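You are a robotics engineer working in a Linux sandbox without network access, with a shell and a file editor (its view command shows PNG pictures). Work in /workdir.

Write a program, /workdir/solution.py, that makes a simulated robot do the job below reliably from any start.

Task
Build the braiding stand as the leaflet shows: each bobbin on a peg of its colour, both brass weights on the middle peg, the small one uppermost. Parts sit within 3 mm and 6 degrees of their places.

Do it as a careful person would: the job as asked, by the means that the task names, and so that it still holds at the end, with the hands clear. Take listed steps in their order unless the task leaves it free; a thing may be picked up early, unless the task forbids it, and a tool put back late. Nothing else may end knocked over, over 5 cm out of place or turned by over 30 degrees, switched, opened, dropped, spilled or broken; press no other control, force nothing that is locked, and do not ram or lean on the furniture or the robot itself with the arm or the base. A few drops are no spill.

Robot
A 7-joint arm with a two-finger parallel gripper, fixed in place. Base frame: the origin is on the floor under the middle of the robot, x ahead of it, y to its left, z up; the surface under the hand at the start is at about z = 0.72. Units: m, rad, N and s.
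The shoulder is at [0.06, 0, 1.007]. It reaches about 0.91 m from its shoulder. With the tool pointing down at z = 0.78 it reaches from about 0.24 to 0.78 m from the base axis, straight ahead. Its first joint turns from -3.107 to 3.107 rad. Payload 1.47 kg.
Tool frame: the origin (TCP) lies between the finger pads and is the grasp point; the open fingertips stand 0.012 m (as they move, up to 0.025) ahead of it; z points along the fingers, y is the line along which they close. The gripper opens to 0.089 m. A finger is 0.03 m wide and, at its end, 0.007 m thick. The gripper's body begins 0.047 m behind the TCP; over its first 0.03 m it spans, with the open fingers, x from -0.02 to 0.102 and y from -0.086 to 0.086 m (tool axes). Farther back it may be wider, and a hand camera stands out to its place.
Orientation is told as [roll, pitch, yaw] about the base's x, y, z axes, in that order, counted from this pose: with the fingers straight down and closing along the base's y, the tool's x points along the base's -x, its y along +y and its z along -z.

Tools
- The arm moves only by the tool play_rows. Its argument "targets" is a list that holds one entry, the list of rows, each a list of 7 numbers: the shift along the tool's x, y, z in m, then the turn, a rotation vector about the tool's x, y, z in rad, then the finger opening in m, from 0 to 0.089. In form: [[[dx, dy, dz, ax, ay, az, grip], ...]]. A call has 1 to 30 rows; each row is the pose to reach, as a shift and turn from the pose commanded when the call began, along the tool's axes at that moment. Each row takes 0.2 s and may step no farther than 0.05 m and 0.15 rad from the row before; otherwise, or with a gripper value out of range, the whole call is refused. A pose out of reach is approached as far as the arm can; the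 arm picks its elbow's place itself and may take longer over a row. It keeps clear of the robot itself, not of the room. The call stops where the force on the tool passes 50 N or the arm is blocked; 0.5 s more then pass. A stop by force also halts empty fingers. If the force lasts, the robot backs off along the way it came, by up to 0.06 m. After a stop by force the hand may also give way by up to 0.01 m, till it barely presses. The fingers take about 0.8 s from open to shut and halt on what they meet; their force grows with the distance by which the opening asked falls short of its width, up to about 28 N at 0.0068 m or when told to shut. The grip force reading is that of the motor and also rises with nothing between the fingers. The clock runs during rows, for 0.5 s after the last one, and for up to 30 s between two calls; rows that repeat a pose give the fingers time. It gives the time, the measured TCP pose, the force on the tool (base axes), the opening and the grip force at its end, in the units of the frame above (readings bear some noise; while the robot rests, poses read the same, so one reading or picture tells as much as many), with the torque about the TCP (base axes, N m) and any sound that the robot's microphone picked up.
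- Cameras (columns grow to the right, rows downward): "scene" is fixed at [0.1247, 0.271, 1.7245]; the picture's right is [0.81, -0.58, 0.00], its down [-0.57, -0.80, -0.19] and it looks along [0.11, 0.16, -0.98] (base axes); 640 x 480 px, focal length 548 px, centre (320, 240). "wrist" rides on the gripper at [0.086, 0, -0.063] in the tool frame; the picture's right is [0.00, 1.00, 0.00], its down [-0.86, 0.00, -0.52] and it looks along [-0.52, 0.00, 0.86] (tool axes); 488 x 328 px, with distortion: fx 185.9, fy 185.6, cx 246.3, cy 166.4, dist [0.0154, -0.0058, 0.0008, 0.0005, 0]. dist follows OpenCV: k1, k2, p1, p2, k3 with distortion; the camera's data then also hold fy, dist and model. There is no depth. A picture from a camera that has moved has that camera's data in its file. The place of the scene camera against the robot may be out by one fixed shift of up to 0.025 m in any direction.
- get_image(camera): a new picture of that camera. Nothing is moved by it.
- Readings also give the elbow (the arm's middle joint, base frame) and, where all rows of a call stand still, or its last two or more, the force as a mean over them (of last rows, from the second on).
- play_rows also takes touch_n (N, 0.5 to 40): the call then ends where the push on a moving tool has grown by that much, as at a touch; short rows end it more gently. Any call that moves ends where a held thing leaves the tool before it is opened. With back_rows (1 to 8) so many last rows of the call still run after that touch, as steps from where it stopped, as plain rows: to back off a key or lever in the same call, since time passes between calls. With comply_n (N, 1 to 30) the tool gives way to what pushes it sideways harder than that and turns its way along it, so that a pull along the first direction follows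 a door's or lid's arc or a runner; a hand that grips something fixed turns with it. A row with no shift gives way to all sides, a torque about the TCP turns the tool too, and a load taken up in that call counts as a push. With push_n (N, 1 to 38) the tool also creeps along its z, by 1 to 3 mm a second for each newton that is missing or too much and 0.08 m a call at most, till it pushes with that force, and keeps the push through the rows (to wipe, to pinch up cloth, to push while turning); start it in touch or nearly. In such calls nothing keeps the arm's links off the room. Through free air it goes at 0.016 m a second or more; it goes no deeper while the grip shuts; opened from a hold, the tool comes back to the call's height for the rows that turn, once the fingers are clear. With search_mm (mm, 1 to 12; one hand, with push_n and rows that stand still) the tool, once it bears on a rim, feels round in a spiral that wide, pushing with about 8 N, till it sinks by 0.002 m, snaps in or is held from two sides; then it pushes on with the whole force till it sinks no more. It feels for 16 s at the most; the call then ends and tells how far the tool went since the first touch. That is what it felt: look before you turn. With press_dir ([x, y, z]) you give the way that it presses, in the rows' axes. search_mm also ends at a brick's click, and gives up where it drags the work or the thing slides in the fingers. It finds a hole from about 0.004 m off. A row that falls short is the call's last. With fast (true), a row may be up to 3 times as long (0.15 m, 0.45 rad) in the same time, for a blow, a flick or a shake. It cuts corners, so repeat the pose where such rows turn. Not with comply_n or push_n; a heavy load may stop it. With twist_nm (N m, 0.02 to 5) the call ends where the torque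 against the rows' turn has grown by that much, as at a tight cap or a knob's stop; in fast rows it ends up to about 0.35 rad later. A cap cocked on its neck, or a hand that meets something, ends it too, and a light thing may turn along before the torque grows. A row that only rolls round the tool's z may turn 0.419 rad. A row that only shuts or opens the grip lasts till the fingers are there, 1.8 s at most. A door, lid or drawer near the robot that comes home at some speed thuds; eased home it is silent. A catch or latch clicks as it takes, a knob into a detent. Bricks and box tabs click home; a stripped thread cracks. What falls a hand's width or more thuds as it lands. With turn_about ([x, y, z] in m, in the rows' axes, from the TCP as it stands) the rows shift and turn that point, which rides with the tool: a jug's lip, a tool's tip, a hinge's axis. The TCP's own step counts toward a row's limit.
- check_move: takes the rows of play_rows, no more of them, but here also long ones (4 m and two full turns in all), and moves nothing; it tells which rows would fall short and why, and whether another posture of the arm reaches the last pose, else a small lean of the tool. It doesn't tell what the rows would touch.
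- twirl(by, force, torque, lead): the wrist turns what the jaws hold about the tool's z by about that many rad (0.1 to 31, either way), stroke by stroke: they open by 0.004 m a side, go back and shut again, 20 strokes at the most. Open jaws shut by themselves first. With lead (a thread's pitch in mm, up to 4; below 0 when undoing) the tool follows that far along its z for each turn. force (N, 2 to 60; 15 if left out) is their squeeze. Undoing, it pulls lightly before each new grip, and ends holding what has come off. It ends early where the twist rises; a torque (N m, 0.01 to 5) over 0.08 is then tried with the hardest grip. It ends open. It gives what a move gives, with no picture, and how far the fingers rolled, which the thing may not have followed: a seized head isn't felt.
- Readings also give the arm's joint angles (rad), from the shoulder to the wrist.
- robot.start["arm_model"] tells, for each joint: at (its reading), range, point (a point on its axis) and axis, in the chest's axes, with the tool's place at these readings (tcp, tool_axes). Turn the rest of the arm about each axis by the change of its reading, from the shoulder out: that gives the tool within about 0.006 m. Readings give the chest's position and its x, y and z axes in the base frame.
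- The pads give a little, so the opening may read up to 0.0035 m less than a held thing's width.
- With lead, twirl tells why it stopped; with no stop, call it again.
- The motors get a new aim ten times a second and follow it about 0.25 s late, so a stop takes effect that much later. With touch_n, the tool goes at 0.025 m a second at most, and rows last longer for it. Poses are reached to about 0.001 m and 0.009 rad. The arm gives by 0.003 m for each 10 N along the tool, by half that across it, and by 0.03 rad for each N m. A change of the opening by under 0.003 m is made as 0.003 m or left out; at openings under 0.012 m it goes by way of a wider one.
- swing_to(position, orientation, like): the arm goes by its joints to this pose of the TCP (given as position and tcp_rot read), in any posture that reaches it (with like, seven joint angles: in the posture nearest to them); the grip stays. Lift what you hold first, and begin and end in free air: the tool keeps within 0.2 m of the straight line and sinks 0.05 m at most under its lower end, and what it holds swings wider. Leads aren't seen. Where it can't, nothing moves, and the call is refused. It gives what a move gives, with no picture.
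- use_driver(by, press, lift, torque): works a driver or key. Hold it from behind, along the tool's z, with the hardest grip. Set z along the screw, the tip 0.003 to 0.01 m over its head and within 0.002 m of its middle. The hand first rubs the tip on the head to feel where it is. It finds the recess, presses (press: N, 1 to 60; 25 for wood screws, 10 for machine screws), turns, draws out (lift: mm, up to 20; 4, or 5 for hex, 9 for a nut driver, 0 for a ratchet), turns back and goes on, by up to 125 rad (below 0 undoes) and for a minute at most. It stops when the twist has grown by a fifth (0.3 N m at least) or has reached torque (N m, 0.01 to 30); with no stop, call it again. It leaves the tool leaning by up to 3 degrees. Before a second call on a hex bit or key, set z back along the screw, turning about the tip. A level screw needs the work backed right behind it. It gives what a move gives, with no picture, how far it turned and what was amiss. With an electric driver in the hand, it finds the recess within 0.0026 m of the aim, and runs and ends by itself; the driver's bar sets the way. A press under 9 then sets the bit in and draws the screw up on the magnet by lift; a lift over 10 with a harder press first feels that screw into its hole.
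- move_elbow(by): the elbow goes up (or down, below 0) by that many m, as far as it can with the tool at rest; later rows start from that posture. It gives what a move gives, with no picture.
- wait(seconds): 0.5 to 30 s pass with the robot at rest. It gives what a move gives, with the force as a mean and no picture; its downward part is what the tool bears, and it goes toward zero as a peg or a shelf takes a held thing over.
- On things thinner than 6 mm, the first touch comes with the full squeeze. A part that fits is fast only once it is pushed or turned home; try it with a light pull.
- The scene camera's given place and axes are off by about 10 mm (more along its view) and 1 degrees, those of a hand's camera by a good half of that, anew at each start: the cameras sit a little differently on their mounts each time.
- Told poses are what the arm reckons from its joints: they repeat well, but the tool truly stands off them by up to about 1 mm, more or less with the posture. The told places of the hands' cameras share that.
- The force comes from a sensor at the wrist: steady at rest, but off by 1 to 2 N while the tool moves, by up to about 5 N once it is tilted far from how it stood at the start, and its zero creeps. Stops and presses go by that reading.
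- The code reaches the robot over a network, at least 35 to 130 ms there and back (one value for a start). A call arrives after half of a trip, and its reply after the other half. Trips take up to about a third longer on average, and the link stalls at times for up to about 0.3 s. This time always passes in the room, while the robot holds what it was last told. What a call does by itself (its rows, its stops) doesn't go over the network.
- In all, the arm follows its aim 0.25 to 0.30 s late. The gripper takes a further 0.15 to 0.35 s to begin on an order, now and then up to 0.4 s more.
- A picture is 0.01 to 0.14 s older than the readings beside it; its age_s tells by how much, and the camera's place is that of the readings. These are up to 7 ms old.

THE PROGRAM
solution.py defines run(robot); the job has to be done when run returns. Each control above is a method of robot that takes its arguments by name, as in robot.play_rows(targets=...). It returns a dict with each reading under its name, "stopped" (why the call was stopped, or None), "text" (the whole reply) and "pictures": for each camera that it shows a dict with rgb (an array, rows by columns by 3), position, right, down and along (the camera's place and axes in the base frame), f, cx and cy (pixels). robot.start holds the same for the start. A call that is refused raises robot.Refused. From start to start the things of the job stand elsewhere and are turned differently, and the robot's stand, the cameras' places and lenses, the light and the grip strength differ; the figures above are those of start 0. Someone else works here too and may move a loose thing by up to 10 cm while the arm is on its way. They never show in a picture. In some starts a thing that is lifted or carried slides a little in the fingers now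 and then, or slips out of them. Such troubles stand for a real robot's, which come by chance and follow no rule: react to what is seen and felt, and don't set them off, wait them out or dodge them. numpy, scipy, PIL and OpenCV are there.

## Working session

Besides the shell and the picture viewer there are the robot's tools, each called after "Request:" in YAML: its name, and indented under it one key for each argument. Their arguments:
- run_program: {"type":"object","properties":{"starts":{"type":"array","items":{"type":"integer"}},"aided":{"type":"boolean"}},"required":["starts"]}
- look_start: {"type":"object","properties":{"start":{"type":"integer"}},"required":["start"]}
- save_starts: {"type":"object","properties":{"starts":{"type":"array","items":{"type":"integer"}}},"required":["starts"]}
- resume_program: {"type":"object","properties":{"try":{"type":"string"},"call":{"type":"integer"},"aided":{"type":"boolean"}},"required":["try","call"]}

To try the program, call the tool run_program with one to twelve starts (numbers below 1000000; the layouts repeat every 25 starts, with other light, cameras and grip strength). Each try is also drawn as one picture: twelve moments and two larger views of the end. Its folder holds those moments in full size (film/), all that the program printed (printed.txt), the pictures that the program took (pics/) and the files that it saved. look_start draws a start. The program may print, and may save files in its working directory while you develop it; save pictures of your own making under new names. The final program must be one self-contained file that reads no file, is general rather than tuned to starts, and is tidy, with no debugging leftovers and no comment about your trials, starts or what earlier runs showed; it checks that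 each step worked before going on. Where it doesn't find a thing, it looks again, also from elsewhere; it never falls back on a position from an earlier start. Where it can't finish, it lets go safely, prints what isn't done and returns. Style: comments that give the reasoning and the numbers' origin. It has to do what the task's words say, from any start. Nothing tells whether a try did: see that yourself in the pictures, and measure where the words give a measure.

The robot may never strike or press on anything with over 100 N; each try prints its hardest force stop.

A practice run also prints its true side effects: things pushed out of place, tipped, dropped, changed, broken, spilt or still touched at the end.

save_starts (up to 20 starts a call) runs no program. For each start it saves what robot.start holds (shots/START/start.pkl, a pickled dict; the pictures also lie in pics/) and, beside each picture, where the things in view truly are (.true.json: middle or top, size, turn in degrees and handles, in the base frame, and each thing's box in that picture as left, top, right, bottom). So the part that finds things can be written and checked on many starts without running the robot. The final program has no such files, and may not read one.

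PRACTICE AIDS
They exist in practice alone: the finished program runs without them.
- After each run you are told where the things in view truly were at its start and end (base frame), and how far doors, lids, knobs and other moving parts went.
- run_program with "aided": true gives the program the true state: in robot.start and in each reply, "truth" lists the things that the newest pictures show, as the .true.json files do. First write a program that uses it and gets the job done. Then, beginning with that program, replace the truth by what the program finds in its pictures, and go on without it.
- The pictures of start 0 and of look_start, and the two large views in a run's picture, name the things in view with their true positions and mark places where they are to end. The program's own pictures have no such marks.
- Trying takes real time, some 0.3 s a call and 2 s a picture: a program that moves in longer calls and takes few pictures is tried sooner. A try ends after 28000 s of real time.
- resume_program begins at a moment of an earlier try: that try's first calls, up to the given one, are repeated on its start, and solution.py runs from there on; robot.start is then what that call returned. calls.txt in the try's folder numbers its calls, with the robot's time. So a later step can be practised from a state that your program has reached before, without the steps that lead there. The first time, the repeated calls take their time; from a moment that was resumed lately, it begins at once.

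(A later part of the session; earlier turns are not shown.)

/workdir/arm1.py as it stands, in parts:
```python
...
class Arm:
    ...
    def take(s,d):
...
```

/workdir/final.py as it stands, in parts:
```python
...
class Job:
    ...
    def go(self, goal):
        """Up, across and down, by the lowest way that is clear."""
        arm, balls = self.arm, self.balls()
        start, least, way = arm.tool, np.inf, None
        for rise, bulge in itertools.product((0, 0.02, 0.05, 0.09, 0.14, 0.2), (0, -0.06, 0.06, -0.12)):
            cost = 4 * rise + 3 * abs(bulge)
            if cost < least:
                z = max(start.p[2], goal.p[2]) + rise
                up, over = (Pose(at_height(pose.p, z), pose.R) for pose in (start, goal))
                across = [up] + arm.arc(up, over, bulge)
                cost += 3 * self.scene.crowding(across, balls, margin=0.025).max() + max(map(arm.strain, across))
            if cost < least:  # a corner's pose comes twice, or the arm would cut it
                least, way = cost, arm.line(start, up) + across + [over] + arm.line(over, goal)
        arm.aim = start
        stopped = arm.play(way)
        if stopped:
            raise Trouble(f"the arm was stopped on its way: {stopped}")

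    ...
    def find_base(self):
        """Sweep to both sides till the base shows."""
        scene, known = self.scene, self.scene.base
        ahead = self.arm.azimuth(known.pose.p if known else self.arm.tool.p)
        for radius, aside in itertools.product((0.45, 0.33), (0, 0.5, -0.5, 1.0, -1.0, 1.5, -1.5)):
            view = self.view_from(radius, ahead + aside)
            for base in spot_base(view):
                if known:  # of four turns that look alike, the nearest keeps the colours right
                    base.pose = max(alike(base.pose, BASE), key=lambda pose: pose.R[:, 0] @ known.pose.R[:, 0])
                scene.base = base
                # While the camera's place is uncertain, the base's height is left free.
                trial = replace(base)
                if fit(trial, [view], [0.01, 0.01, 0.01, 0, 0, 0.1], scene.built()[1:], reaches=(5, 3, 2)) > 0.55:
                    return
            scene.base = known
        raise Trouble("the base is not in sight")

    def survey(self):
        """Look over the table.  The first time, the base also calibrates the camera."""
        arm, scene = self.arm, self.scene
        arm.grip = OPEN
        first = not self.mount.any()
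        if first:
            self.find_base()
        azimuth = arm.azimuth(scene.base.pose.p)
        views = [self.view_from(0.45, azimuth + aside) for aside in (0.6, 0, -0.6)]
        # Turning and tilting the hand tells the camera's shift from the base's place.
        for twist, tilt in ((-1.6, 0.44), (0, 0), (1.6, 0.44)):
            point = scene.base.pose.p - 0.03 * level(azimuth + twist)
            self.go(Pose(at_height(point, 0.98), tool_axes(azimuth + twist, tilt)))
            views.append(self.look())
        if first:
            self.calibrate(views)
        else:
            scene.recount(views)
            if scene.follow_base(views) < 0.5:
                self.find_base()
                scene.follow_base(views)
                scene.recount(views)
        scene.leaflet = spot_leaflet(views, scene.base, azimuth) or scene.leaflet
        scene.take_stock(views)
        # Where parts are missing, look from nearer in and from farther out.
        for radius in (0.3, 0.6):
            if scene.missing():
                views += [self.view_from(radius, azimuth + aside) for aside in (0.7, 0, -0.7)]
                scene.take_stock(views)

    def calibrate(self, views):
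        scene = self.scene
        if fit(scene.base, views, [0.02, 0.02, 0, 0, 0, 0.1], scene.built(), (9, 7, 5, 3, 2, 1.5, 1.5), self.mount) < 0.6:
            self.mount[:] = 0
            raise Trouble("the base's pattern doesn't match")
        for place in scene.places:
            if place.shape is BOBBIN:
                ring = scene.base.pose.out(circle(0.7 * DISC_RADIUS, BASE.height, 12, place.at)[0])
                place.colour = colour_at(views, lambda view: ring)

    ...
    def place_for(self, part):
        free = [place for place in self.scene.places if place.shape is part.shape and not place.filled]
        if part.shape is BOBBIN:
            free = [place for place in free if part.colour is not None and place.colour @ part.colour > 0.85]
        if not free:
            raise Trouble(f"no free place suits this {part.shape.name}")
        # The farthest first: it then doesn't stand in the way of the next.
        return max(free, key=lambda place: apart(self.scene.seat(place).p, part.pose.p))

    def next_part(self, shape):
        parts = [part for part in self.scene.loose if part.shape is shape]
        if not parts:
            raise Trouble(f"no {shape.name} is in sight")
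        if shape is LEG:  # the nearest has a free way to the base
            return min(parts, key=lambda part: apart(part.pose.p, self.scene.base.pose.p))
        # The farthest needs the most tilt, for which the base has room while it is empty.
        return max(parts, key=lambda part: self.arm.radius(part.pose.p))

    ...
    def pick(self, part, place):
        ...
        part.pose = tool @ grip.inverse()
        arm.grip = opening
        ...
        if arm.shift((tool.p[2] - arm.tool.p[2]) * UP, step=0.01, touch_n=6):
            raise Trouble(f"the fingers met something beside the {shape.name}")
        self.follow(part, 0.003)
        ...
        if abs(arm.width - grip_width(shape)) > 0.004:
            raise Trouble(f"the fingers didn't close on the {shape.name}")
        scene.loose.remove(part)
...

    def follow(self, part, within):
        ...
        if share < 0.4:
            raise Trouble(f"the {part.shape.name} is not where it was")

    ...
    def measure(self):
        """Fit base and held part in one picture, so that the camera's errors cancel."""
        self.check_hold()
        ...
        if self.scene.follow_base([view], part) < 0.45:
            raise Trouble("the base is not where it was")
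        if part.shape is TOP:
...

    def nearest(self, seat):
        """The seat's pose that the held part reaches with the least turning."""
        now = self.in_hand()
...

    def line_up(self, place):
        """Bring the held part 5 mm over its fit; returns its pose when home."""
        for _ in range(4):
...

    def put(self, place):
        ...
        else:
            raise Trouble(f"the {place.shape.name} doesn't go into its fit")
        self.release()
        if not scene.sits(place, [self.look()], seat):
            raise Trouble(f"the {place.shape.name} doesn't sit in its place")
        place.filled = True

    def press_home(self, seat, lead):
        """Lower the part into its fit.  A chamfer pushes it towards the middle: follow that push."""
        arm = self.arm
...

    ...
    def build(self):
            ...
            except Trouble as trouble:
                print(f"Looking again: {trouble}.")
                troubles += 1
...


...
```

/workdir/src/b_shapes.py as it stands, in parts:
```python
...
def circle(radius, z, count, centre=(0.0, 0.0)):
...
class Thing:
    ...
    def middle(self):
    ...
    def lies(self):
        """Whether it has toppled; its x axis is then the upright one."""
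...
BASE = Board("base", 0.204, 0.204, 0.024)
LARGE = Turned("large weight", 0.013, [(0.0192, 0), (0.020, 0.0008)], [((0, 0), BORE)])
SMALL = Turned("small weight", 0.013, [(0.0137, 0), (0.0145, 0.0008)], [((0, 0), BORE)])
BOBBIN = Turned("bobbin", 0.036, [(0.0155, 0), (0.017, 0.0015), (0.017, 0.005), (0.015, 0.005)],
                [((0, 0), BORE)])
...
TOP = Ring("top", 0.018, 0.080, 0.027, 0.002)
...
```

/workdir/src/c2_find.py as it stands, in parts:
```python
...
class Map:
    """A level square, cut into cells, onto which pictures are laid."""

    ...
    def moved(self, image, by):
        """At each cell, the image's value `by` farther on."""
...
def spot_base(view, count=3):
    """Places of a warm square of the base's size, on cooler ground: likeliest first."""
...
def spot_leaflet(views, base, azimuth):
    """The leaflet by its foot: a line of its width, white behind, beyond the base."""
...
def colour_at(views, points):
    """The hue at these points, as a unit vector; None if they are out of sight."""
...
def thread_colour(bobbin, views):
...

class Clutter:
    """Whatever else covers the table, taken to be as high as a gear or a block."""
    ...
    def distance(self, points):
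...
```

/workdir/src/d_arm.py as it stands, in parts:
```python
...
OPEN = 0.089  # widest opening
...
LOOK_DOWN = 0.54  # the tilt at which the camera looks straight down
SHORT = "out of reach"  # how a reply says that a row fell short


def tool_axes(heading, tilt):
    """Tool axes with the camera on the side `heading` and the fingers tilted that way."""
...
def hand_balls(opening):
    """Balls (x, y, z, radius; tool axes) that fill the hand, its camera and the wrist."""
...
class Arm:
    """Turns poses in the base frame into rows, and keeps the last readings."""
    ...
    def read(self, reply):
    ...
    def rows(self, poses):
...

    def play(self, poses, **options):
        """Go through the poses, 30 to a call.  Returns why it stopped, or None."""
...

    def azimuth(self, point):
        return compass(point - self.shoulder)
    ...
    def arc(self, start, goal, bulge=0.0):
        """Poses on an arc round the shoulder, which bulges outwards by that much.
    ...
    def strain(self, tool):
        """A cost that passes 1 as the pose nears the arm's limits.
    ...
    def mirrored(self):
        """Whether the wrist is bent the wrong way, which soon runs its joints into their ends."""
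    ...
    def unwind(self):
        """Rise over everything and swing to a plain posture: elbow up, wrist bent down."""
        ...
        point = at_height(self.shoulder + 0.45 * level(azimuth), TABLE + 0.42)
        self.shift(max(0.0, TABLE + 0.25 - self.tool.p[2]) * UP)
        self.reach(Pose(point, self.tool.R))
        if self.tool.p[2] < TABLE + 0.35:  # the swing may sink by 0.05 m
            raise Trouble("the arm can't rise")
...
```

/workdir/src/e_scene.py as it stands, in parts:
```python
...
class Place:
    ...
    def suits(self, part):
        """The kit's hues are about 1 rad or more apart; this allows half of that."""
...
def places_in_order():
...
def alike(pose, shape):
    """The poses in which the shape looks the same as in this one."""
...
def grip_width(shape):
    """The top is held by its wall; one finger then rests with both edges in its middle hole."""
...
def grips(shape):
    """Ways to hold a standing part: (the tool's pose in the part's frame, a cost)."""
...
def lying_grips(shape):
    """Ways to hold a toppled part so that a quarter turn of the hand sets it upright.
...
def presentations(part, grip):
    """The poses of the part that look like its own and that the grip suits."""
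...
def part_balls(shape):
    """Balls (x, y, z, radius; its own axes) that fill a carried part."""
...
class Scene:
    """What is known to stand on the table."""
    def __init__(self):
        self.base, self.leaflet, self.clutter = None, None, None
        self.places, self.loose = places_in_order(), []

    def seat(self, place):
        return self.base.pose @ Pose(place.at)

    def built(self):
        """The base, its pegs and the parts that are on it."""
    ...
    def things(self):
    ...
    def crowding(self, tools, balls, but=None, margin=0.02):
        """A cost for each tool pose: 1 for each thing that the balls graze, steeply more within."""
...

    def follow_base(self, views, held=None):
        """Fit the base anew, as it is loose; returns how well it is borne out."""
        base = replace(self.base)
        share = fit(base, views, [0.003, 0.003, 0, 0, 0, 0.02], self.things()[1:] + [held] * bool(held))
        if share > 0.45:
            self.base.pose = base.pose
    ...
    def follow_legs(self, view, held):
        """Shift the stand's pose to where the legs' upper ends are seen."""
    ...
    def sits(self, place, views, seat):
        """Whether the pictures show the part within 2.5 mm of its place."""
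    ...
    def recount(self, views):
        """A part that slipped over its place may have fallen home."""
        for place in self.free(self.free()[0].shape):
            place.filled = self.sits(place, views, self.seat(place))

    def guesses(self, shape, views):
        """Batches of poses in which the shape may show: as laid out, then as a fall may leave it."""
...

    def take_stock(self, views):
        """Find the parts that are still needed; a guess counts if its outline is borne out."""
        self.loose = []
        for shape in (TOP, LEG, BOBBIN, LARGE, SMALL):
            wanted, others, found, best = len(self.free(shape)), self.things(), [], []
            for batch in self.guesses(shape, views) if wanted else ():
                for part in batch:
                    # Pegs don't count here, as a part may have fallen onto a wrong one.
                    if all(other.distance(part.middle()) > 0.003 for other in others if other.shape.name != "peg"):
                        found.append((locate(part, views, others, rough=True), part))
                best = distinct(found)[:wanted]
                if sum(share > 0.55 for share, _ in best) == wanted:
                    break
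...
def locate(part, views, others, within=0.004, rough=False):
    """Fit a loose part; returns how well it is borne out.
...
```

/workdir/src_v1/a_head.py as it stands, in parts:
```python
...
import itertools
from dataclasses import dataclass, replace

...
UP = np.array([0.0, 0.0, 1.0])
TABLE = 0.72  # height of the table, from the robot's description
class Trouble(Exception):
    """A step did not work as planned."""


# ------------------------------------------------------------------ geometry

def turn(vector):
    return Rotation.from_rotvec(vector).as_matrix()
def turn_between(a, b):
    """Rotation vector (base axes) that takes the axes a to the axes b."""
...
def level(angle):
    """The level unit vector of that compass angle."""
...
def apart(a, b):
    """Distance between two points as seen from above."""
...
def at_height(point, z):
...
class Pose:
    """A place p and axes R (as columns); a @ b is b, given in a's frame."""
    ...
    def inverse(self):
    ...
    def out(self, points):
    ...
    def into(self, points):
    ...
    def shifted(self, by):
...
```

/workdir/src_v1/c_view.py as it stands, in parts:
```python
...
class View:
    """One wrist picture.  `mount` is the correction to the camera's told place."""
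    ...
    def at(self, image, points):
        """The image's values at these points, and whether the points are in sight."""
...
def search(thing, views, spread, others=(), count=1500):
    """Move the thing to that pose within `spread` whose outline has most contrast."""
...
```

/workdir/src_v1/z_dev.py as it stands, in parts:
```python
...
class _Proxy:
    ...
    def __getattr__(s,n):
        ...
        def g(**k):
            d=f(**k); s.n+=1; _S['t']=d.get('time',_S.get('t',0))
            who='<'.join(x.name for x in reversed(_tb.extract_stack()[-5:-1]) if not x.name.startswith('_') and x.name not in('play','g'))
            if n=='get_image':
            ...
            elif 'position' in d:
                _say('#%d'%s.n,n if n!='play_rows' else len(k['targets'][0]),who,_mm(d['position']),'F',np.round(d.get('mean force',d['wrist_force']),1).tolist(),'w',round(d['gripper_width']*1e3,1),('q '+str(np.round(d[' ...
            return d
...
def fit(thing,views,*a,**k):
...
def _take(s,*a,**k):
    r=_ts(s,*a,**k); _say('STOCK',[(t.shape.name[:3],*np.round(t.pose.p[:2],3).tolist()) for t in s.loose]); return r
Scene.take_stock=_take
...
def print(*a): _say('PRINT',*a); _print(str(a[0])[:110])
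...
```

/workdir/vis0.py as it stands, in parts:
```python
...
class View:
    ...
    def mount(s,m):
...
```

View /workdir/v/a.jpg

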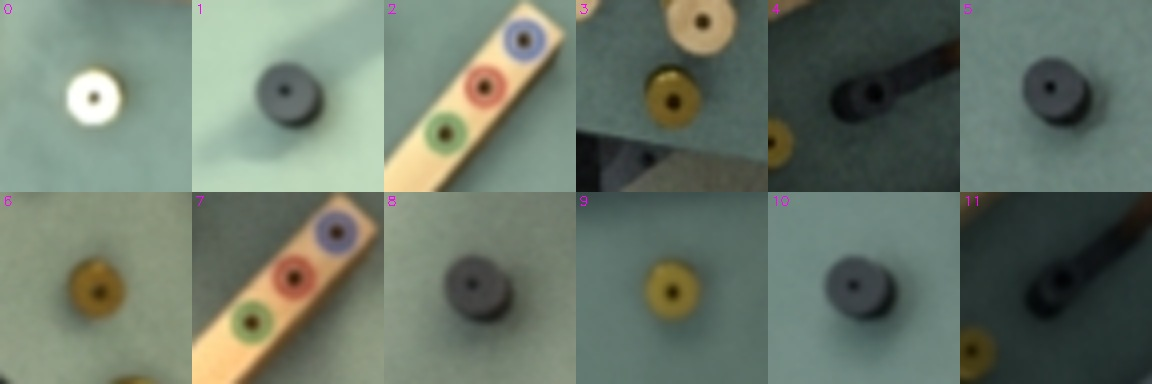

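```bash
cd /workdir && python - <<'E'
def sub(p,a,b,n=1):
    s=open(p).read(); assert s.count(a)>=1,(p,a); open(p,'w').write(s.replace(a,b) if n==0 else s.replace(a,b,n))
p='src/a_head.py'
sub(p,'''    """A step did not work as planned."""
''','''    """A step did not work as planned."""


class OutOfReach(Trouble):
    """A row fell short of its pose."""
''')
p='src/d_arm.py'
s=open(p).read()
i=s.index('    def play(self'); j=s.index('    def azimuth(self')
s=s[:i]+'''    def play(self, poses, touch=None):
        """Go through the poses, 30 to a call.

        With `touch` (N) it ends where it meets something, and returns whether
        it did.  Without, any stop is a trouble.
        """
        for first in range(0, len(poses), 30):
            part = poses[first:first + 30]
            reply = self.robot.play_rows(targets=[self.rows(part)], **({"touch_n": touch} if touch else {}))
            self.read(reply)
            stopped, short = reply["stopped"], any(key.startswith("out of reach") for key in reply)
            if not stopped and not short:
                self.aim = part[-1]
                continue
            # The commanded pose is now the measured one, or its foot on the rows' line.
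            way = part[-1].p - self.aim.p
            if stopped and "row's line" in stopped and way @ way > 0:
                self.aim = self.aim.shifted(way * ((self.tool.p - self.aim.p) @ way) / (way @ way))
            else:
                self.aim = self.tool
            if not stopped:
                raise OutOfReach("a pose is out of reach")
            if not touch:
                raise Trouble(stopped.split(";")[0])
            return True
        return False

    @staticmethod
    def line(start, goal, step=0.03):
        """Poses on a straight line, within the 0.05 m and 0.15 rad that a row may take."""
        spin = turn_between(start.R, goal.R)
        count = int(max(np.linalg.norm(goal.p - start.p) / step, np.linalg.norm(spin) / 0.13)) + 1
        return [Pose(start.p + (goal.p - start.p) * k, turn(spin * k) @ start.R)
                for k in np.arange(1, count + 1) / count]

    def shift(self, by, step=0.03, still=0, touch=None):
        """Shift the commanded pose; two or more still rows give a mean force."""
        goal = self.aim.shifted(by)
        return self.play(self.line(self.aim, goal, step) + [goal] * still, touch)

    def reach(self, goal, still=0):
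        """Go straight to goal, making up for how far the tool stands off its aim."""
        self.aim = self.tool
        self.play(self.line(self.aim, goal) + [goal] * still)

    def rise_to(self, z):
        """Straight up, as far as the arm can."""
        with suppress(OutOfReach):
            self.shift(max(0.0, z - self.tool.p[2]) * UP)

    def set_grip(self, opening):
        self.grip = float(np.clip(opening, 0.0, OPEN))
        with suppress(OutOfReach):  # the fingers move all the same
            self.play([self.aim])

'''+s[j:]
s=s.replace('''SHORT = "out of reach"  # how a reply says that a row fell short
''','')
s=s.replace('''        self.shift(max(0.0, TABLE + 0.25 - self.tool.p[2]) * UP)
        self.reach(Pose(point, self.tool.R))
''','''        self.rise_to(TABLE + 0.25)
        with suppress(OutOfReach):
            self.reach(Pose(point, self.tool.R))
''')
open(p,'w').write(s)
sub('src/a_head.py','from dataclasses','from contextlib import suppress\nfrom dataclasses')

p='src/c2_find.py'
sub(p,'''class Clutter:''','''def is_brass(weight, views):
    """Brass has far more green than blue in it, except where a glare bleaches it."""
    face = weight.pose.out(circle(0.6 * weight.shape.radius, weight.shape.height, 12)[0])
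    colours = [np.median(colour[seen], 0) for colour, seen in (view.at(view.log, face) for view in views) if seen.any()]
    return any(green - blue > 0.4 for _, green, blue in colours)


class Clutter:''')
p='src/e_scene.py'
sub(p,'''        self.places, self.loose = places_in_order(), []
''','''        self.places, self.loose = places_in_order(), []
        self.first_views = []  # of the table before anything was touched
        self.vacated = []  # points of the table that parts were taken from
''')
sub(p,'''        for place in self.free(self.free()[0].shape):
            place.filled = self.sits(place, views, self.seat(place))
''','''        free = self.free()
        for place in free:
            if place.shape is free[0].shape:
                place.filled = self.sits(place, views, self.seat(place))
''')
sub(p,'''    def take_stock(self, views):
        """Find the parts that are still needed; a guess counts if its outline is borne out."""
''','''    def weigh(self, part, views, others):
        """Fit a guess; returns the share of its outline that is borne out, less any doubts."""
        share = locate(part, views, others, rough=True)
        if part.shape in (LARGE, SMALL) and not is_brass(part, views):
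            return 0.0
        if part.lies() and share > 0.4 and locate(replace(part), self.first_views, ()) > 0.75 * share:
            return 0.0  # it lay there before anything could fall
        # The kit is laid out round its base; farther off lie other kits.
        return share - 0.5 * max(0.0, apart(part.pose.p, self.base.pose.p) - 0.45)

    def take_stock(self, views):
        """Find the parts that are still needed."""
''')
sub(p,'''            for batch in self.guesses(shape, views) if wanted else ():
''','''            for batch in self.guesses(shape, views) if wanted else ():
''')
sub(p,"found.append((locate(part, views, others, rough=True), part))","found.append((self.weigh(part, views, others), part))")
sub(p,"if sum(share > 0.55 for share, _ in best) == wanted:","if not self.first_views or sum(share > 0.55 for share, _ in best) == wanted:")
E
cat > src/f_job.py <<'E'


# ------------------------------------------------------------------- the job

HIGH = 1.03  # a height of the TCP that clears the leaflets and the finished stand
PATIENCE = 6  # troubles in a row, with no part fitted, before it gives up


class Job:
    def __init__(self, robot):
        self.robot, self.arm, self.scene = robot, Arm(robot), Scene()
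        self.mount = np.zeros(6)  # the correction to the camera's told place
        self.held = None  # a Thing, with its pose in the tool's frame
        self.source = None  # the same Thing as it was before it was taken

    # ---- moving and looking

    def look(self):
        picture = self.robot.get_image(camera="wrist")["pictures"]["wrist"]
        return View(picture, self.arm.tool, self.arm.width, self.mount)

    def balls(self):
        balls = hand_balls(max(self.arm.width, self.arm.grip))
        if self.held:
            part = part_balls(self.held.shape)
            balls = np.vstack([balls, np.column_stack([self.held.pose.out(part[:, :3]), part[:, 3]])])
        return balls

    def travel(self, goal):
        """Up, across and down, by the lowest way that is clear."""
        arm, balls = self.arm, self.balls()
        start, least, way = arm.tool, np.inf, None
        for rise, bulge in itertools.product((0, 0.02, 0.05, 0.09, 0.14, 0.2), (0, -0.06, 0.06, -0.12)):
            cost = 4 * rise + 3 * abs(bulge)
            if cost < least:
                z = max(start.p[2], goal.p[2]) + rise
                up, over = (Pose(at_height(pose.p, z), pose.R) for pose in (start, goal))
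                across = [up] + arm.arc(up, over, bulge)
                cost += 3 * self.scene.crowding(across, balls, margin=0.025).max() + max(map(arm.strain, across))
            if cost < least:  # a corner's pose comes twice, or the arm would cut it
                least, way = cost, arm.line(start, up) + across + [over] + arm.line(over, goal)
        arm.aim = start
        arm.play(way)

    def go(self, goal):
        """Travel to goal, from a plain posture if the present one doesn't lead there."""
        if self.held or not self.arm.mirrored():
            with suppress(OutOfReach):
                return self.travel(goal)
        self.arm.unwind()
        return self.travel(goal)

    def view_from(self, radius, azimuth):
        self.go(Pose(at_height(self.arm.shoulder + radius * level(azimuth), HIGH), tool_axes(azimuth, LOOK_DOWN)))
        return self.look()

    def find_base(self):
        """Sweep to both sides till the base shows."""
        scene, known = self.scene, self.scene.base
        ahead = self.arm.azimuth(known.pose.p if known else self.arm.tool.p)
        for radius, aside in itertools.product((0.45, 0.33), (0, 0.5, -0.5, 1.0, -1.0, 1.5, -1.5)):
            view = self.view_from(radius, ahead + aside)
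            for base in spot_base(view):
                if known:  # of four turns that look alike, the nearest keeps the colours right
                    base.pose = max(alike(base.pose, BASE), key=lambda pose: pose.R[:, 0] @ known.pose.R[:, 0])
                scene.base = base
                # While the camera's place is uncertain, the base's height is left free.
                if fit(replace(base), [view], [0.01, 0.01, 0.01, 0, 0, 0.1], scene.built()[1:], (5, 3, 2)) > 0.55:
                    return
            scene.base = known
        raise Trouble("the base is not in sight")

    def survey(self):
        """Look over the table.  The first time, the base also calibrates the camera."""
        arm, scene = self.arm, self.scene
        arm.grip = OPEN
        calibrated = self.mount.any()
        if not calibrated:
            self.find_base()
        azimuth = arm.azimuth(scene.base.pose.p)
        views = [self.view_from(radius, azimuth + aside) for radius, aside in
                 ((0.45, -0.6), (0.45, 0), (0.45, 0.6), (0.58, 0.45), (0.58, 0), (0.58, -0.45))]
        # Turning and tilting the hand tells the camera's shift from the base's place.
        for twist, tilt in ((-1.6, 0.44), (0, 0), (1.6, 0.44)):
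            point = scene.base.pose.p - 0.03 * level(azimuth + twist)
            self.go(Pose(at_height(point, 0.99), tool_axes(azimuth + twist, tilt)))
            views.append(self.look())
        if not calibrated:
            self.calibrate(views)
        else:
            scene.recount(views)
            if scene.follow_base(views) < 0.5:
                self.find_base()
                scene.follow_base(views, rough=True)
                scene.recount(views)
        scene.leaflet = spot_leaflet(views, scene.base, azimuth) or scene.leaflet
        scene.take_stock(views)
        # Where parts are missing, look from nearer in and from farther round.
        for radius, asides in ((0.32, (0.8, 0, -0.8)), (0.55, (-1.0, -0.2, 0.2, 1.0))):
            if len(scene.loose) < len(scene.free()):
                views += [self.view_from(radius, azimuth + aside) for aside in asides]
                scene.take_stock(views)
        scene.first_views = scene.first_views or views

    def calibrate(self, views):
        """Fit the camera's mount along with the base, and read the discs' colours."""
        scene, reaches = self.scene, (9, 7, 5, 3, 2, 1.5, 1.5)
        if fit(scene.base, views, [0.02, 0.02, 0, 0, 0, 0.1], scene.built(), reaches, self.mount) < 0.6:
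            self.mount[:] = 0
            raise Trouble("the base's pattern doesn't match")
        for place in scene.free(BOBBIN):
            ring = scene.base.pose.out(circle(0.7 * DISC_RADIUS, BASE.height, 12, place.at)[0])
            place.colour = colour_at(views, lambda view: ring)

    # ---- choosing

    def cheapest(self, tools, opening, but=None):
        """The cost of the best of these tool poses, and its index."""
        costs = self.scene.crowding(tools, hand_balls(opening), but) + [self.arm.strain(tool) for tool in tools]
        return costs.min(), costs.argmin()

    def way_in(self, seats, shape, grip, but=None):
        """The cost and the tool pose of the best way to bring a part, held like that, to one of the seats."""
        tools = [pose @ grip for seat in seats for pose in alike(seat, shape)]
        cost, best = self.cheapest(tools, grip_width(shape) + 0.012, but)
        return cost, tools[best]

    def place_for(self, part):
        free = [place for place in self.scene.free(part.shape) if place.suits(part)]
        if not free:
            raise Trouble(f"no free place suits this {part.shape.name}")
        # The farthest first: it then doesn't stand in the way of the next.
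        return max(free, key=lambda place: apart(self.scene.seat(place).p, part.pose.p))

    def next_part(self):
        shape, base = self.scene.free()[0].shape, self.scene.base
        parts = [part for part in self.scene.loose if part.shape is shape]
        if not parts:
            raise Trouble(f"no {shape.name} is in sight")
        # What has fallen may be in the way of the rest.
        parts = [part for part in parts if part.lies() or base.distance(part.pose.p) < 0.005] or parts
        if shape is LEG:  # the nearest has a free way to the base
            return min(parts, key=lambda part: apart(part.pose.p, base.pose.p))
        # The farthest needs the most tilt, for which the base has room while it is empty.
        return max(parts, key=lambda part: self.arm.radius(part.pose.p))

    # ---- picking up

    def pick(self, part, seats):
        """Take the part with a grip that also has room at one of the seats."""
        arm, scene, shape = self.arm, self.scene, part.shape
        opening = grip_width(shape) + 0.018
        choices = []
        for grip, cost in lying_grips(shape) if part.lies() else grips(shape):
            poses = presentations(part, grip)
            here, best = self.cheapest([pose @ grip for pose in poses], opening, part)
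            choices.append((cost + here + self.way_in(seats, shape, grip, part)[0], poses[best], grip))
        _, part.pose, grip = min(choices, key=lambda choice: choice[0])
        arm.grip = opening
        self.go((part.pose @ grip).shifted(0.055 * UP))
        # Look from above, and again with the part between the fingers.
        view = self.follow(part, 0.006)
        if shape is BOBBIN:
            part.colour = thread_colour(part, [view])
        tool = part.pose @ grip
        arm.reach(Pose(at_height(tool.p, arm.tool.p[2] - 0.005), tool.R))
        if arm.shift((tool.p[2] - arm.tool.p[2]) * UP, step=0.01, touch=6):
            raise Trouble(f"the fingers met something beside the {shape.name}")
        if not part.lies():  # seen end on, a lying part tells little
            self.follow(part, 0.003)
        if np.linalg.norm((part.pose @ grip).p - arm.tool.p) > 0.0015:
            arm.reach(part.pose @ grip)
        # Closing centres the part between the pads and squares it to them.
        seen = arm.tool.inverse() @ part.pose
        axis = seen.R[:, 2]
        hold = Pose([seen.p[0], grip.inverse().p[1], seen.p[2]], turn(np.cross(axis, axis * [1, 0, 1])) @ seen.R)
        arm.set_grip(0)
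        if abs(arm.width - grip_width(shape)) > 0.004:
            raise Trouble(f"the fingers didn't close on the {shape.name}")
        scene.loose.remove(part)
        if shape is not TOP and part.middle()[2] < TABLE + 0.022:
            scene.vacated.append(at_height(part.middle(), TABLE))
        self.held, self.source = Thing(shape, hold, pivot=hold.into([0, 0, 0.01])), part
        arm.shift(0.045 * UP, step=0.012)

    def follow(self, part, within):
        """Fit a loose part anew, in case it has been moved."""
        view = self.look()
        if locate(part, [view], self.scene.things(), within) < 0.4:
            raise Trouble(f"the {part.shape.name} is not where it was")
        return view

    # ---- putting in place

    def in_hand(self):
        return self.arm.tool @ self.held.pose

    def check_hold(self):
        if abs(self.arm.width - grip_width(self.held.shape)) > 0.005:
            raise Trouble(f"the {self.held.shape.name} has left the pads")

    def measure_held(self, view):
        """Fit the held part as it should be, as if it had slid, and as if it had also swung."""
        self.check_hold()
        shape, fits = self.held.shape, []
        spin = 0.02 * (shape is TOP)
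        for doubt, slide, swing in ((0, 0, 0), (0.08, 0.012, 0), (0.2, 0.012, 0.2)):
            part = replace(self.held, pose=self.in_hand())
            if slide:  # the pads leave it free along x and z, and to turn about y
                search(part, [view], [0.002 + 0.015 * swing, 0, slide, 0, swing, 3 * spin], count=4000)
            # A small part's tilt is known better from its grasp than a picture tells it.
            tilt = 0.015 if swing or shape in (LEG, TOP) else 0
            share = fit(part, [view], [0.002, 0.001, 0.002 if slide else 0.0005, tilt / 3, tilt, spin])
            fits.append((share - doubt, part))
        share, part = max(fits, key=lambda pair: pair[0])
        if share < 0.35:
            raise Trouble(f"the {shape.name} has shifted in the fingers")
        self.held.pose = self.arm.tool.inverse() @ part.pose
        return part

    def measure(self):
        """Fit base and held part in one picture, so that the camera's errors cancel."""
        view = self.look()
        part = self.measure_held(view)
        if self.scene.follow_base([view], part) < 0.45:
            raise Trouble("the base is not where it was")
        if part.shape is TOP:
            self.scene.follow_legs(view, part)

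    def nearest(self, seat):
        """The seat's pose that the held part reaches with the least turning."""
        now = self.in_hand()
        if self.held.shape is TOP:
            return max(alike(seat, TOP), key=lambda pose: pose.R[:, 0] @ now.R[:, 0])
        return Pose(seat.p, turn(np.cross(now.R[:, 2], seat.R[:, 2])) @ now.R)

    def line_up(self, place):
        """Bring the held part 5 mm over its fit; returns its pose when home."""
        for _ in range(4):
            if place.shape is TOP:  # over its place, it hides the stand
                self.measure_held(self.look())
            else:
                self.measure()
            seat = self.nearest(self.scene.seat(place))
            hover = seat.shifted((place.lead + 0.005) * UP)
            near = np.linalg.norm(hover.p - self.in_hand().p) < 0.003
            self.arm.reach(hover @ self.held.pose.inverse(), still=2)
            if near:
                break
        return seat

    def put(self, place):
        arm, scene = self.arm, self.scene
        tool = self.way_in([scene.seat(place)], place.shape, self.held.pose.inverse())[1]
        tool = tool.shifted((place.lead + 0.025) * UP)
        if place.shape is TOP:  # first look at the legs, past the top's rim
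            self.go(tool.shifted(0.02 * UP + 0.13 * np.sign(self.held.pose.p[1]) * tool.R[:, 1]))
            self.measure()
        self.go(tool)
        # A chamfer catches within 1.5 mm, so tries 2 mm apart leave no gap.
        for aside in [np.zeros(3)] * 2 + [0.002 * level(k * np.pi / 3) for k in range(6)]:
            seat = self.line_up(place)
            if self.press_home(seat.shifted(aside), place.lead):
                break
            # It stands on the rim, which tells how far it has slid in the fingers.
            slid = self.in_hand().p[2] - seat.p[2] - place.lead
            if 0.0015 < abs(slid) < 0.015:
                self.held.pose = arm.tool.inverse() @ self.in_hand().shifted(-slid * UP)
            arm.shift((seat.p[2] + place.lead + 0.005 - self.in_hand().p[2]) * UP, step=0.005, still=1)
        else:
            raise Trouble(f"the {place.shape.name} doesn't go into its fit")
        self.release()
        view = self.look()
        if place.shape is not TOP:  # pressing may have nudged the base
            scene.follow_base([view], Thing(place.shape, seat))
            seat = scene.seat(place)
        if not scene.sits(place, [view], seat):
            raise Trouble(f"the {place.shape.name} doesn't sit in its place")
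        place.filled = True

    def press_home(self, seat, lead):
        """Lower the part into its fit.  A chamfer pushes it towards the middle: follow that push."""
        arm = self.arm
        error = (seat.p - self.in_hand().p) * [1, 1, 0]
        if np.linalg.norm(error) > 0.0007:  # a row lands up to 1 mm off
            arm.shift(error, still=2)
        rest, was_in = arm.force, False
        for _ in range(7):
            # 7 N is well over the sensor's error, and too little to drag the base far.
            arm.shift((seat.p[2] - 0.001 - self.in_hand().p[2]) * UP, step=0.002, touch=7)
            self.check_hold()
            # A part that is well into its fit and still binds slides home once it is let go.
            left = self.in_hand().p[2] - seat.p[2]
            if left < 0.0015 or was_in:
                return True
            was_in = left < lead - 0.009
            arm.shift(-0.002 * UP, still=3)
            push = arm.force - rest
            aside = np.hypot(*push[:2])
            if aside > max(0.4, 0.15 * push[2]):
                arm.shift(0.0006 * push * [1, 1, 0] / aside + 0.002 * UP, still=1)
            elif push[2] > 1.2:
                break
        return was_in

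    def release(self):
        self.held = None
        self.arm.set_grip(max(self.arm.grip, self.arm.width + 0.012))
        with suppress(OutOfReach):
            self.arm.shift(0.05 * UP, step=0.012, still=1)

    def set_down(self, tool):
        """Lower the held part till it touches, about at that tool pose, and let go."""
        self.go(tool.shifted(0.035 * UP))
        self.arm.shift(-0.05 * UP, step=0.003, touch=4)
        self.release()

    # ---- recovering

    def stand_up(self, part):
        """Set a toppled bobbin on its end, on a free spot of the table."""
        scene = self.scene
        others = [thing for thing in scene.things() if thing is not part]
        spots = [Pose(point) for point in scene.vacated + [at_height(part.middle(), TABLE)]
                 if min(other.distance(point + 0.01 * UP) for other in others) > 0.035]
        if not spots:
            raise Trouble("there is no room to stand the bobbin up")
        self.pick(part, spots)
        tool = self.way_in(spots, BOBBIN, self.held.pose.inverse())[1]
        standing = Thing(BOBBIN, Pose(at_height((tool @ self.held.pose).p, TABLE)), part.colour)
        self.set_down(tool)
        scene.loose.append(standing)

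    def put_back(self):
        """Empty the hand: a part that is still held goes back where it came from."""
        arm = self.arm
        if not self.held or arm.width < 0.005:
            return self.release()
        arm.rise_to(arm.tool.p[2] + 0.03)
        tool = self.source.pose @ self.held.pose.inverse()
        if self.held.shape is not LEG or self.source.lies():
            return self.set_down(tool)
        self.go(tool.shifted(0.04 * UP))
        arm.reach(tool.shifted((TENON + 0.005) * UP), still=2)
        self.press_home(self.source.pose, TENON)
        return self.release()

    # ---- the whole

    def build(self):
        scene, troubles, known = self.scene, 0, False
        while scene.free() and troubles < PATIENCE:
            try:
                if not known:
                    if troubles:
                        self.put_back()
                    self.survey()
                    known = True
                    continue
                part = self.next_part()
                if part.shape is BOBBIN and part.lies():
                    self.stand_up(part)
                else:
                    self.pick(part, [scene.seat(self.place_for(part))])
                    self.put(self.place_for(part))
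                    troubles = 0
            except (Trouble, self.robot.Refused) as trouble:
                print(f"Looking again: {trouble}")
                troubles, known = troubles + 1, False

    def withdraw(self):
        """Leave the hand empty and clear of the stand, and say what is left to do."""
        for step in [self.put_back] * bool(self.scene.free()) + [lambda: self.arm.rise_to(HIGH)]:
            with suppress(Trouble, self.robot.Refused):
                step()
        left = Counter(place.shape.name for place in self.scene.free())
        if left:
            print("Not fitted: " + ", ".join(f"{count} x {name}" for name, count in left.items()))
        else:
            print("The stand is built.")


def run(robot):
    job = Job(robot)
    job.build()
    job.withdraw()
E
python - <<'E'
def sub(p,a,b,n=1):
    s=open(p).read(); assert s.count(a)>=1,(p,a); open(p,'w').write(s.replace(a,b,n))
sub('src/a_head.py','from contextlib','from collections import Counter\nfrom contextlib')
sub('src/e_scene.py','''    def follow_base(self, views, held=None):''','''    def follow_base(self, views, held=None, rough=False):''')
sub('src/e_scene.py','''        share = fit(base, views, [0.003, 0.003, 0, 0, 0, 0.02], self.things()[1:] + [held] * bool(held))
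''','''        spread = np.array([0.003, 0.003, 0, 0, 0, 0.02]) * (4 if rough else 1)
        share = fit(base, views, spread, self.things()[1:] + [held] * bool(held), (7, 5) * rough + (4, 2.5, 1.5, 1.5))
''')
p='src/z_dev.py'
sub(p,"""('q '+str(np.round(d['joint angles'],1).tolist())) if 'go' in who or n!='play_rows' else '',""","""('q '+str(np.round(d['joint angles'],1).tolist())) if 'travel' in who or n!='play_rows' else 'q6 %.2f'%d['joint angles'][5],*[str(v)[:80] for kk,v in d.items() if kk.startswith('out of')],""")
sub(p,"_tb.extract_stack()[-5:-1]","_tb.extract_stack()[-6:-1]")
sub(p,"not in('play','g'))","not in('play','g','go','run','build','<listcomp>'))")
sub(p,"(t.shape.name[:3],*np.round(t.pose.p[:2],3).tolist())","(t.shape.name[:3]+'L'*int(t.lies()),*np.round(t.middle(),3).tolist()[:2+int(t.lies())])")
E
sh build.sh; python -c "import final" && python - <<'E'
import sys; sys.path.insert(0,'/workdir')
from dev import *
class R: pass
a=Arm.__new__(Arm); a.shoulder=np.array([.06,0,1.007])
for r in (.25,.32,.39,.46,.55,.65,.75,.86):
    print(r,[ (lambda c:(round(min(c),2),round(float(np.arange(0,2.6,.17)[np.argmin(c)]),1)))([a.strain(Pose([.06+r,0,.75],tool_axes(tw,t))) for tw in np.arange(0,2.6,.17)]) for t in (-.4,.1,.25,.4,.55,.85,1.15)])
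E
```

```text
0.25 [(np.float64(0.0), 0.0), (np.float64(0.12), 1.2), (np.float64(0.14), 1.5), (np.float64(0.15), 1.5), (np.float64(0.15), 1.4), (np.float64(0.17), 1.4), (np.float64(0.18), 1.2)]
0.32 [(np.float64(0.0), 0.0), (np.float64(0.03), 0.7), (np.float64(0.06), 1.0), (np.float64(0.07), 1.0), (np.float64(0.08), 1.0), (np.float64(0.11), 1.0), (np.float64(0.13), 1.0)]
0.39 [(np.float64(0.0), 0.0), (np.float64(0.0), 0.2), (np.float64(0.04), 0.9), (np.float64(0.06), 1.0), (np.float64(0.07), 1.0), (np.float64(0.09), 1.0), (np.float64(0.11), 1.0)]
0.46 [(np.float64(0.0), 0.0), (np.float64(0.0), 0.0), (np.float64(0.02), 0.7), (np.float64(0.04), 0.9), (np.float64(0.06), 0.9), (np.float64(0.08), 1.0), (np.float64(0.09), 1.0)]
0.55 [(np.float64(0.0), 0.0), (np.float64(0.0), 0.0), (np.float64(0.0), 0.2), (np.float64(0.03), 0.7), (np.float64(0.04), 0.9), (np.float64(0.07), 1.0), (np.float64(0.08), 1.0)]
0.65 [(np.float64(0.06), 1.4), (np.float64(0.0), 0.0), (np.float64(0.0), 0.0), (np.float64(0.01), 0.3), (np.float64(0.02), 0.5), (np.float64(0.05), 0.9), (np.float64(0.07), 1.0)]
0.75 [(np.float64(0.23), 2.4), (np.float64(4.14), 0.0), (np.float64(0.04), 0.0), (np.float64(0.0), 0.0), (np.float64(0.0), 0.2), (np.float64(0.03), 0.7), (np.float64(0.05), 0.9)]
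0.86 [(np.float64(102.71), 2.6), (np.float64(435.69), 0.0), (np.float64(167.34), 0.0), (np.float64(55.61), 0.0), (np.float64(16.21), 0.0), (np.float64(1.8), 0.2), (np.float64(1.7), 0.3)]
```

```bash
cd /workdir && ls && wc -l src/* && cat build.sh rep.sh && cat src/a_head.py src/b_shapes.py
```

```text
arm0.py
arm1.py
build.sh
cal.pkl
cal0.pkl
dev.py
final.py
geo.pkl
geo.py
mont.py
pics
rep.sh
runs
shots
show.py
solution.py
src
src_v1
start0
surv.py
t1.py
t10.py
t11.py
t12.py
t13.py
t14.py
t15.py
t16.py
t17.py
t18.py
t19.py
t2.py
t20.py
t21.py
t22.py
t3.py
t4.py
t5.py
t6.py
t7.py
t8.py
t9.py
tops.pkl
tr.py
v
vis0.py
   94 src/a_head.py
  142 src/b_shapes.py
  196 src/c2_find.py
  155 src/c_view.py
   26 src/collect.py
  193 src/d_arm.py
  248 src/e_scene.py
  386 src/f_job.py
   63 src/z_dev.py
 1503 total
cd /workdir/src; cat a_head.py b_shapes.py c_view.py c2_find.py d_arm.py e_scene.py f_job.py > ../final.py
if [ "$1" = final ]; then cp ../final.py ../solution.py; else cat ../final.py z_dev.py > ../solution.py; fi
cd ..; python -c "import solution"
# usage: rep.sh 013
for d in /workdir/runs/$1_*; do echo "$(basename $d): $(grep REAL $d/dev.txt) homes: $(grep 'HOME' $d/dev.txt | awk '{printf "%s%s%s ", substr($5,1,1), ($4=="True"?"":"!"), ($6=="calls"?$7:$8)}')"; grep -E "PRINT|Error" $d/dev.txt | cut -c1-150; done
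"""Build the braiding stand as its leaflet shows.

Order (leaflet): large weight, small weight, eight bobbins, four legs, top.

Everything is found with the wrist camera.  The base is a known pattern, so it
also serves to calibrate that camera's mount.  Each part is measured once more
in the fingers, right over its place, so that errors of the camera and of the
arm cancel; the last millimetre is felt along the chamfer of the fit.
Lengths are in m, angles in rad, forces in N, all in the robot's base frame.
"""
import itertools
from collections import Counter
from contextlib import suppress
from dataclasses import dataclass, replace

import cv2
import numpy as np
from scipy.spatial.transform import Rotation

UP = np.array([0.0, 0.0, 1.0])
TABLE = 0.72  # height of the table, from the robot's description


class Trouble(Exception):
    """A step did not work as planned."""


class OutOfReach(Trouble):
    """A row fell short of its pose."""


# ------------------------------------------------------------------ geometry

def turn(vector):
    return Rotation.from_rotvec(vector).as_matrix()


def turn_between(a, b):
    """Rotation vector (base axes) that takes the axes a to the axes b."""
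    return Rotation.from_matrix(b @ a.T).as_rotvec()


def wrap(angle):
    return (angle + np.pi) % (2 * np.pi) - np.pi


def level(angle):
    """The level unit vector of that compass angle."""
    return np.array([np.cos(angle), np.sin(angle), 0.0])


def compass(vector):
    return np.arctan2(vector[1], vector[0])


def apart(a, b):
    """Distance between two points as seen from above."""
    return float(np.hypot(a[0] - b[0], a[1] - b[1]))


def at_height(point, z):
    return np.array([point[0], point[1], z])


class Pose:
    """A place p and axes R (as columns); a @ b is b, given in a's frame."""

    def __init__(self, p, R=np.eye(3)):
        self.p, self.R = np.array(p, float), np.array(R, float)

    def __matmul__(self, other):
        return Pose(self.p + self.R @ other.p, self.R @ other.R)

    def inverse(self):
        return Pose(-self.R.T @ self.p, self.R.T)

    def out(self, points):
        return np.asarray(points) @ self.R.T + self.p

    def into(self, points):
        return (np.asarray(points) - self.p) @ self.R

    def shifted(self, by):
        return Pose(self.p + by, self.R)

    def nudged(self, step):
        """Shifted by step[:3] and turned by step[3:], both in its own axes."""
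        return self @ Pose(step[:3], turn(step[3:]))

    def lean(self):
        """Angle of its z axis from the vertical."""
        return float(np.arccos(np.clip(self.R[2, 2], -1, 1)))




# -------------------------------------------------------------------- shapes
# A shape has its origin in the middle of its underside.  It gives its outline
# as seen from an eye (points and tangents, for the fit to a picture) and the
# distance of points from it (for hidden edges and for the hand's clearance).

def circle(radius, z, count, centre=(0.0, 0.0)):
    angle = (np.arange(count) + 0.5) * 2 * np.pi / count
    out = np.column_stack([np.cos(angle), np.sin(angle), np.zeros(count)])
    return at_height(centre, z) + radius * out, np.cross(UP, out)


def segment(a, b, count):
    along = np.subtract(b, a)
    points = a + along * (np.arange(count)[:, None] + 0.5) / count
    return points, np.tile(along / np.linalg.norm(along), (count, 1))


def joined(curves):
    return tuple(np.vstack(part) for part in zip(*curves))


class Turned:
    """A turned part, the same either way up.

    `half` is its profile, as (radius, height), from the underside to the middle.
    """

    def __init__(self, name, height, half, holes=()):
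        self.name, self.height, self.holes = name, height, holes
        self.profile = np.array(half + [(r, height - z) for r, z in reversed(half)])
        self.radius = self.profile[:, 0].max()
        self.half = np.array([self.radius, self.radius, height / 2])
        sides = np.diff(self.profile, axis=0)
        sides /= np.linalg.norm(sides, axis=1, keepdims=True)
        self.normals = np.vstack([(0, -1), sides[:, ::-1] * [1, -1], (0, 1)])

    def outline(self, eye):
        curves = [circle(r, self.height, 16 if r < 0.01 else 32, at) for at, r in self.holes]
        for (radius, z), below, above in zip(self.profile, self.normals, self.normals[1:]):
            # A rim shows where just one of its two faces is turned to the eye,
            # or both are and they meet in a corner.
            points, tangents = circle(radius, z, int(np.clip(2400 * radius, 16, 80)))
            sight = eye - points
            sight = np.column_stack([(sight * np.cross(tangents, UP)).sum(1), sight[:, 2]])
            faces = (sight @ below > 0).astype(int) + (sight @ above > 0)
            shows = (faces == 1) | ((faces == 2) & (below[0] * above[1] < below[1] * above[0]))
            curves.append((points[shows], tangents[shows]))
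        for (radius, bottom), (next_radius, top) in zip(self.profile, self.profile[1:]):
            if radius == next_radius and np.hypot(*eye[:2]) > 2 * radius:
                for side in (-1, 1):
                    foot = radius * level(compass(eye) + side * np.arccos(radius / np.hypot(*eye[:2])))
                    curves.append(segment(foot + bottom * UP, foot + top * UP, int((top - bottom) / 0.006) + 1))
        return joined(curves)

    def distance(self, points):
        z = points[..., 2]
        out = np.hypot(points[..., 0], points[..., 1]) - np.interp(z, *self.profile.T[::-1])
        return np.maximum(out, np.maximum(-z, z - self.height))


class Ring(Turned):
    """The stand's top: a disc with a wide middle hole, its edges chamfered, and four small holes."""

    def __init__(self, name, height, radius, bore, chamfer):
        super().__init__(name, height, [(radius - chamfer, 0), (radius, chamfer)],
                         [(at, SOCKET_RADIUS) for at in SOCKETS])
        self.bore, self.chamfer = bore, chamfer

    def outline(self, eye):
        return joined([super().outline(eye)]
                      + [circle(self.bore, z, 32) for z in (self.chamfer, self.height - self.chamfer)])

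    def distance(self, points):
        return np.maximum(super().distance(points), self.bore - np.hypot(points[..., 0], points[..., 1]))


class Block:
    def __init__(self, name, length, width, height):
        self.name, self.height = name, height
        self.half = np.array([length, width, height]) / 2

    def distance(self, points):
        return (np.abs(points - self.half * UP) - self.half).max(-1)


class Board(Block):
    """The stand's base; its outline is the pattern on its upper face."""

    def outline(self, eye):
        corners = [self.half[0] * np.sqrt(2) * level(a) + self.height * UP for a in DIAGONALS]
        return joined([circle(DISC_RADIUS, self.height, 24, peg) for peg in PEGS]
                      + [circle(SOCKET_RADIUS, self.height, 16, at) for at in SOCKETS]
                      + [segment(corners[k - 1], corners[k], 24) for k in range(4)])


@dataclass(eq=False)
class Thing:
    shape: object
    pose: Pose
    colour: np.ndarray = None  # of a bobbin's thread
    pivot: tuple = (0.0, 0.0, 0.0)  # the point, in its own frame, that it would turn about

    def distance(self, points):
        return self.shape.distance(self.pose.into(points))

    def middle(self):
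        return self.pose.out(self.shape.half * UP)

    def lies(self):
        """Whether it has toppled; its x axis is then the upright one."""
        return self.pose.lean() > np.pi / 4

    def bounds(self):
        """The lowest and highest corner of an upright box round it."""
        half = np.abs(self.pose.R) @ self.shape.half
        return self.middle() - half, self.middle() + half

    def nudged(self, steps):
        """Places and axes after shifts steps[..., :3] and turns steps[..., 3:] in its own axes."""
        turns = turn(steps[..., 3:])
        return self.pose.out(steps[..., :3] + self.pivot - turns @ self.pivot), self.pose.R @ turns


# The kit's measures, taken from pictures of its parts.
DIAGONALS = np.pi / 4 + np.arange(4) * np.pi / 2
SOCKETS = [0.0594 * level(a) for a in DIAGONALS]  # the top's holes match them
PEGS = [0.0838 * level(k * np.pi / 2 + side * 0.3674) for k in range(4) for side in (-1, 1)]
DISC_RADIUS, SOCKET_RADIUS, BORE, TENON = 0.0205, 0.0063, 0.0042, 0.018
PEG_HEIGHT, MIDDLE_PEG_HEIGHT = 0.0215, 0.030  # over the base's face
BASE = Board("base", 0.204, 0.204, 0.024)
LARGE = Turned("large weight", 0.013, [(0.0192, 0), (0.020, 0.0008)], [((0, 0), BORE)])
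SMALL = Turned("small weight", 0.013, [(0.0137, 0), (0.0145, 0.0008)], [((0, 0), BORE)])
BOBBIN = Turned("bobbin", 0.036, [(0.0155, 0), (0.017, 0.0015), (0.017, 0.005), (0.015, 0.005)],
                [((0, 0), BORE)])
LEG = Turned("leg", 0.186, [(0.0046, 0), (0.006, 0.0018), (0.006, TENON), (0.0095, TENON)])
TOP = Ring("top", 0.018, 0.080, 0.027, 0.002)
PEG = Turned("peg", PEG_HEIGHT, [(BORE, 0)])
MIDDLE_PEG = Turned("peg", MIDDLE_PEG_HEIGHT, [(BORE, 0)])
LEAFLET = Block("leaflet", 0.15, 0.42, 0.31)  # a tent card; its face leans back
LEAFLET_LEAN = 0.5
```

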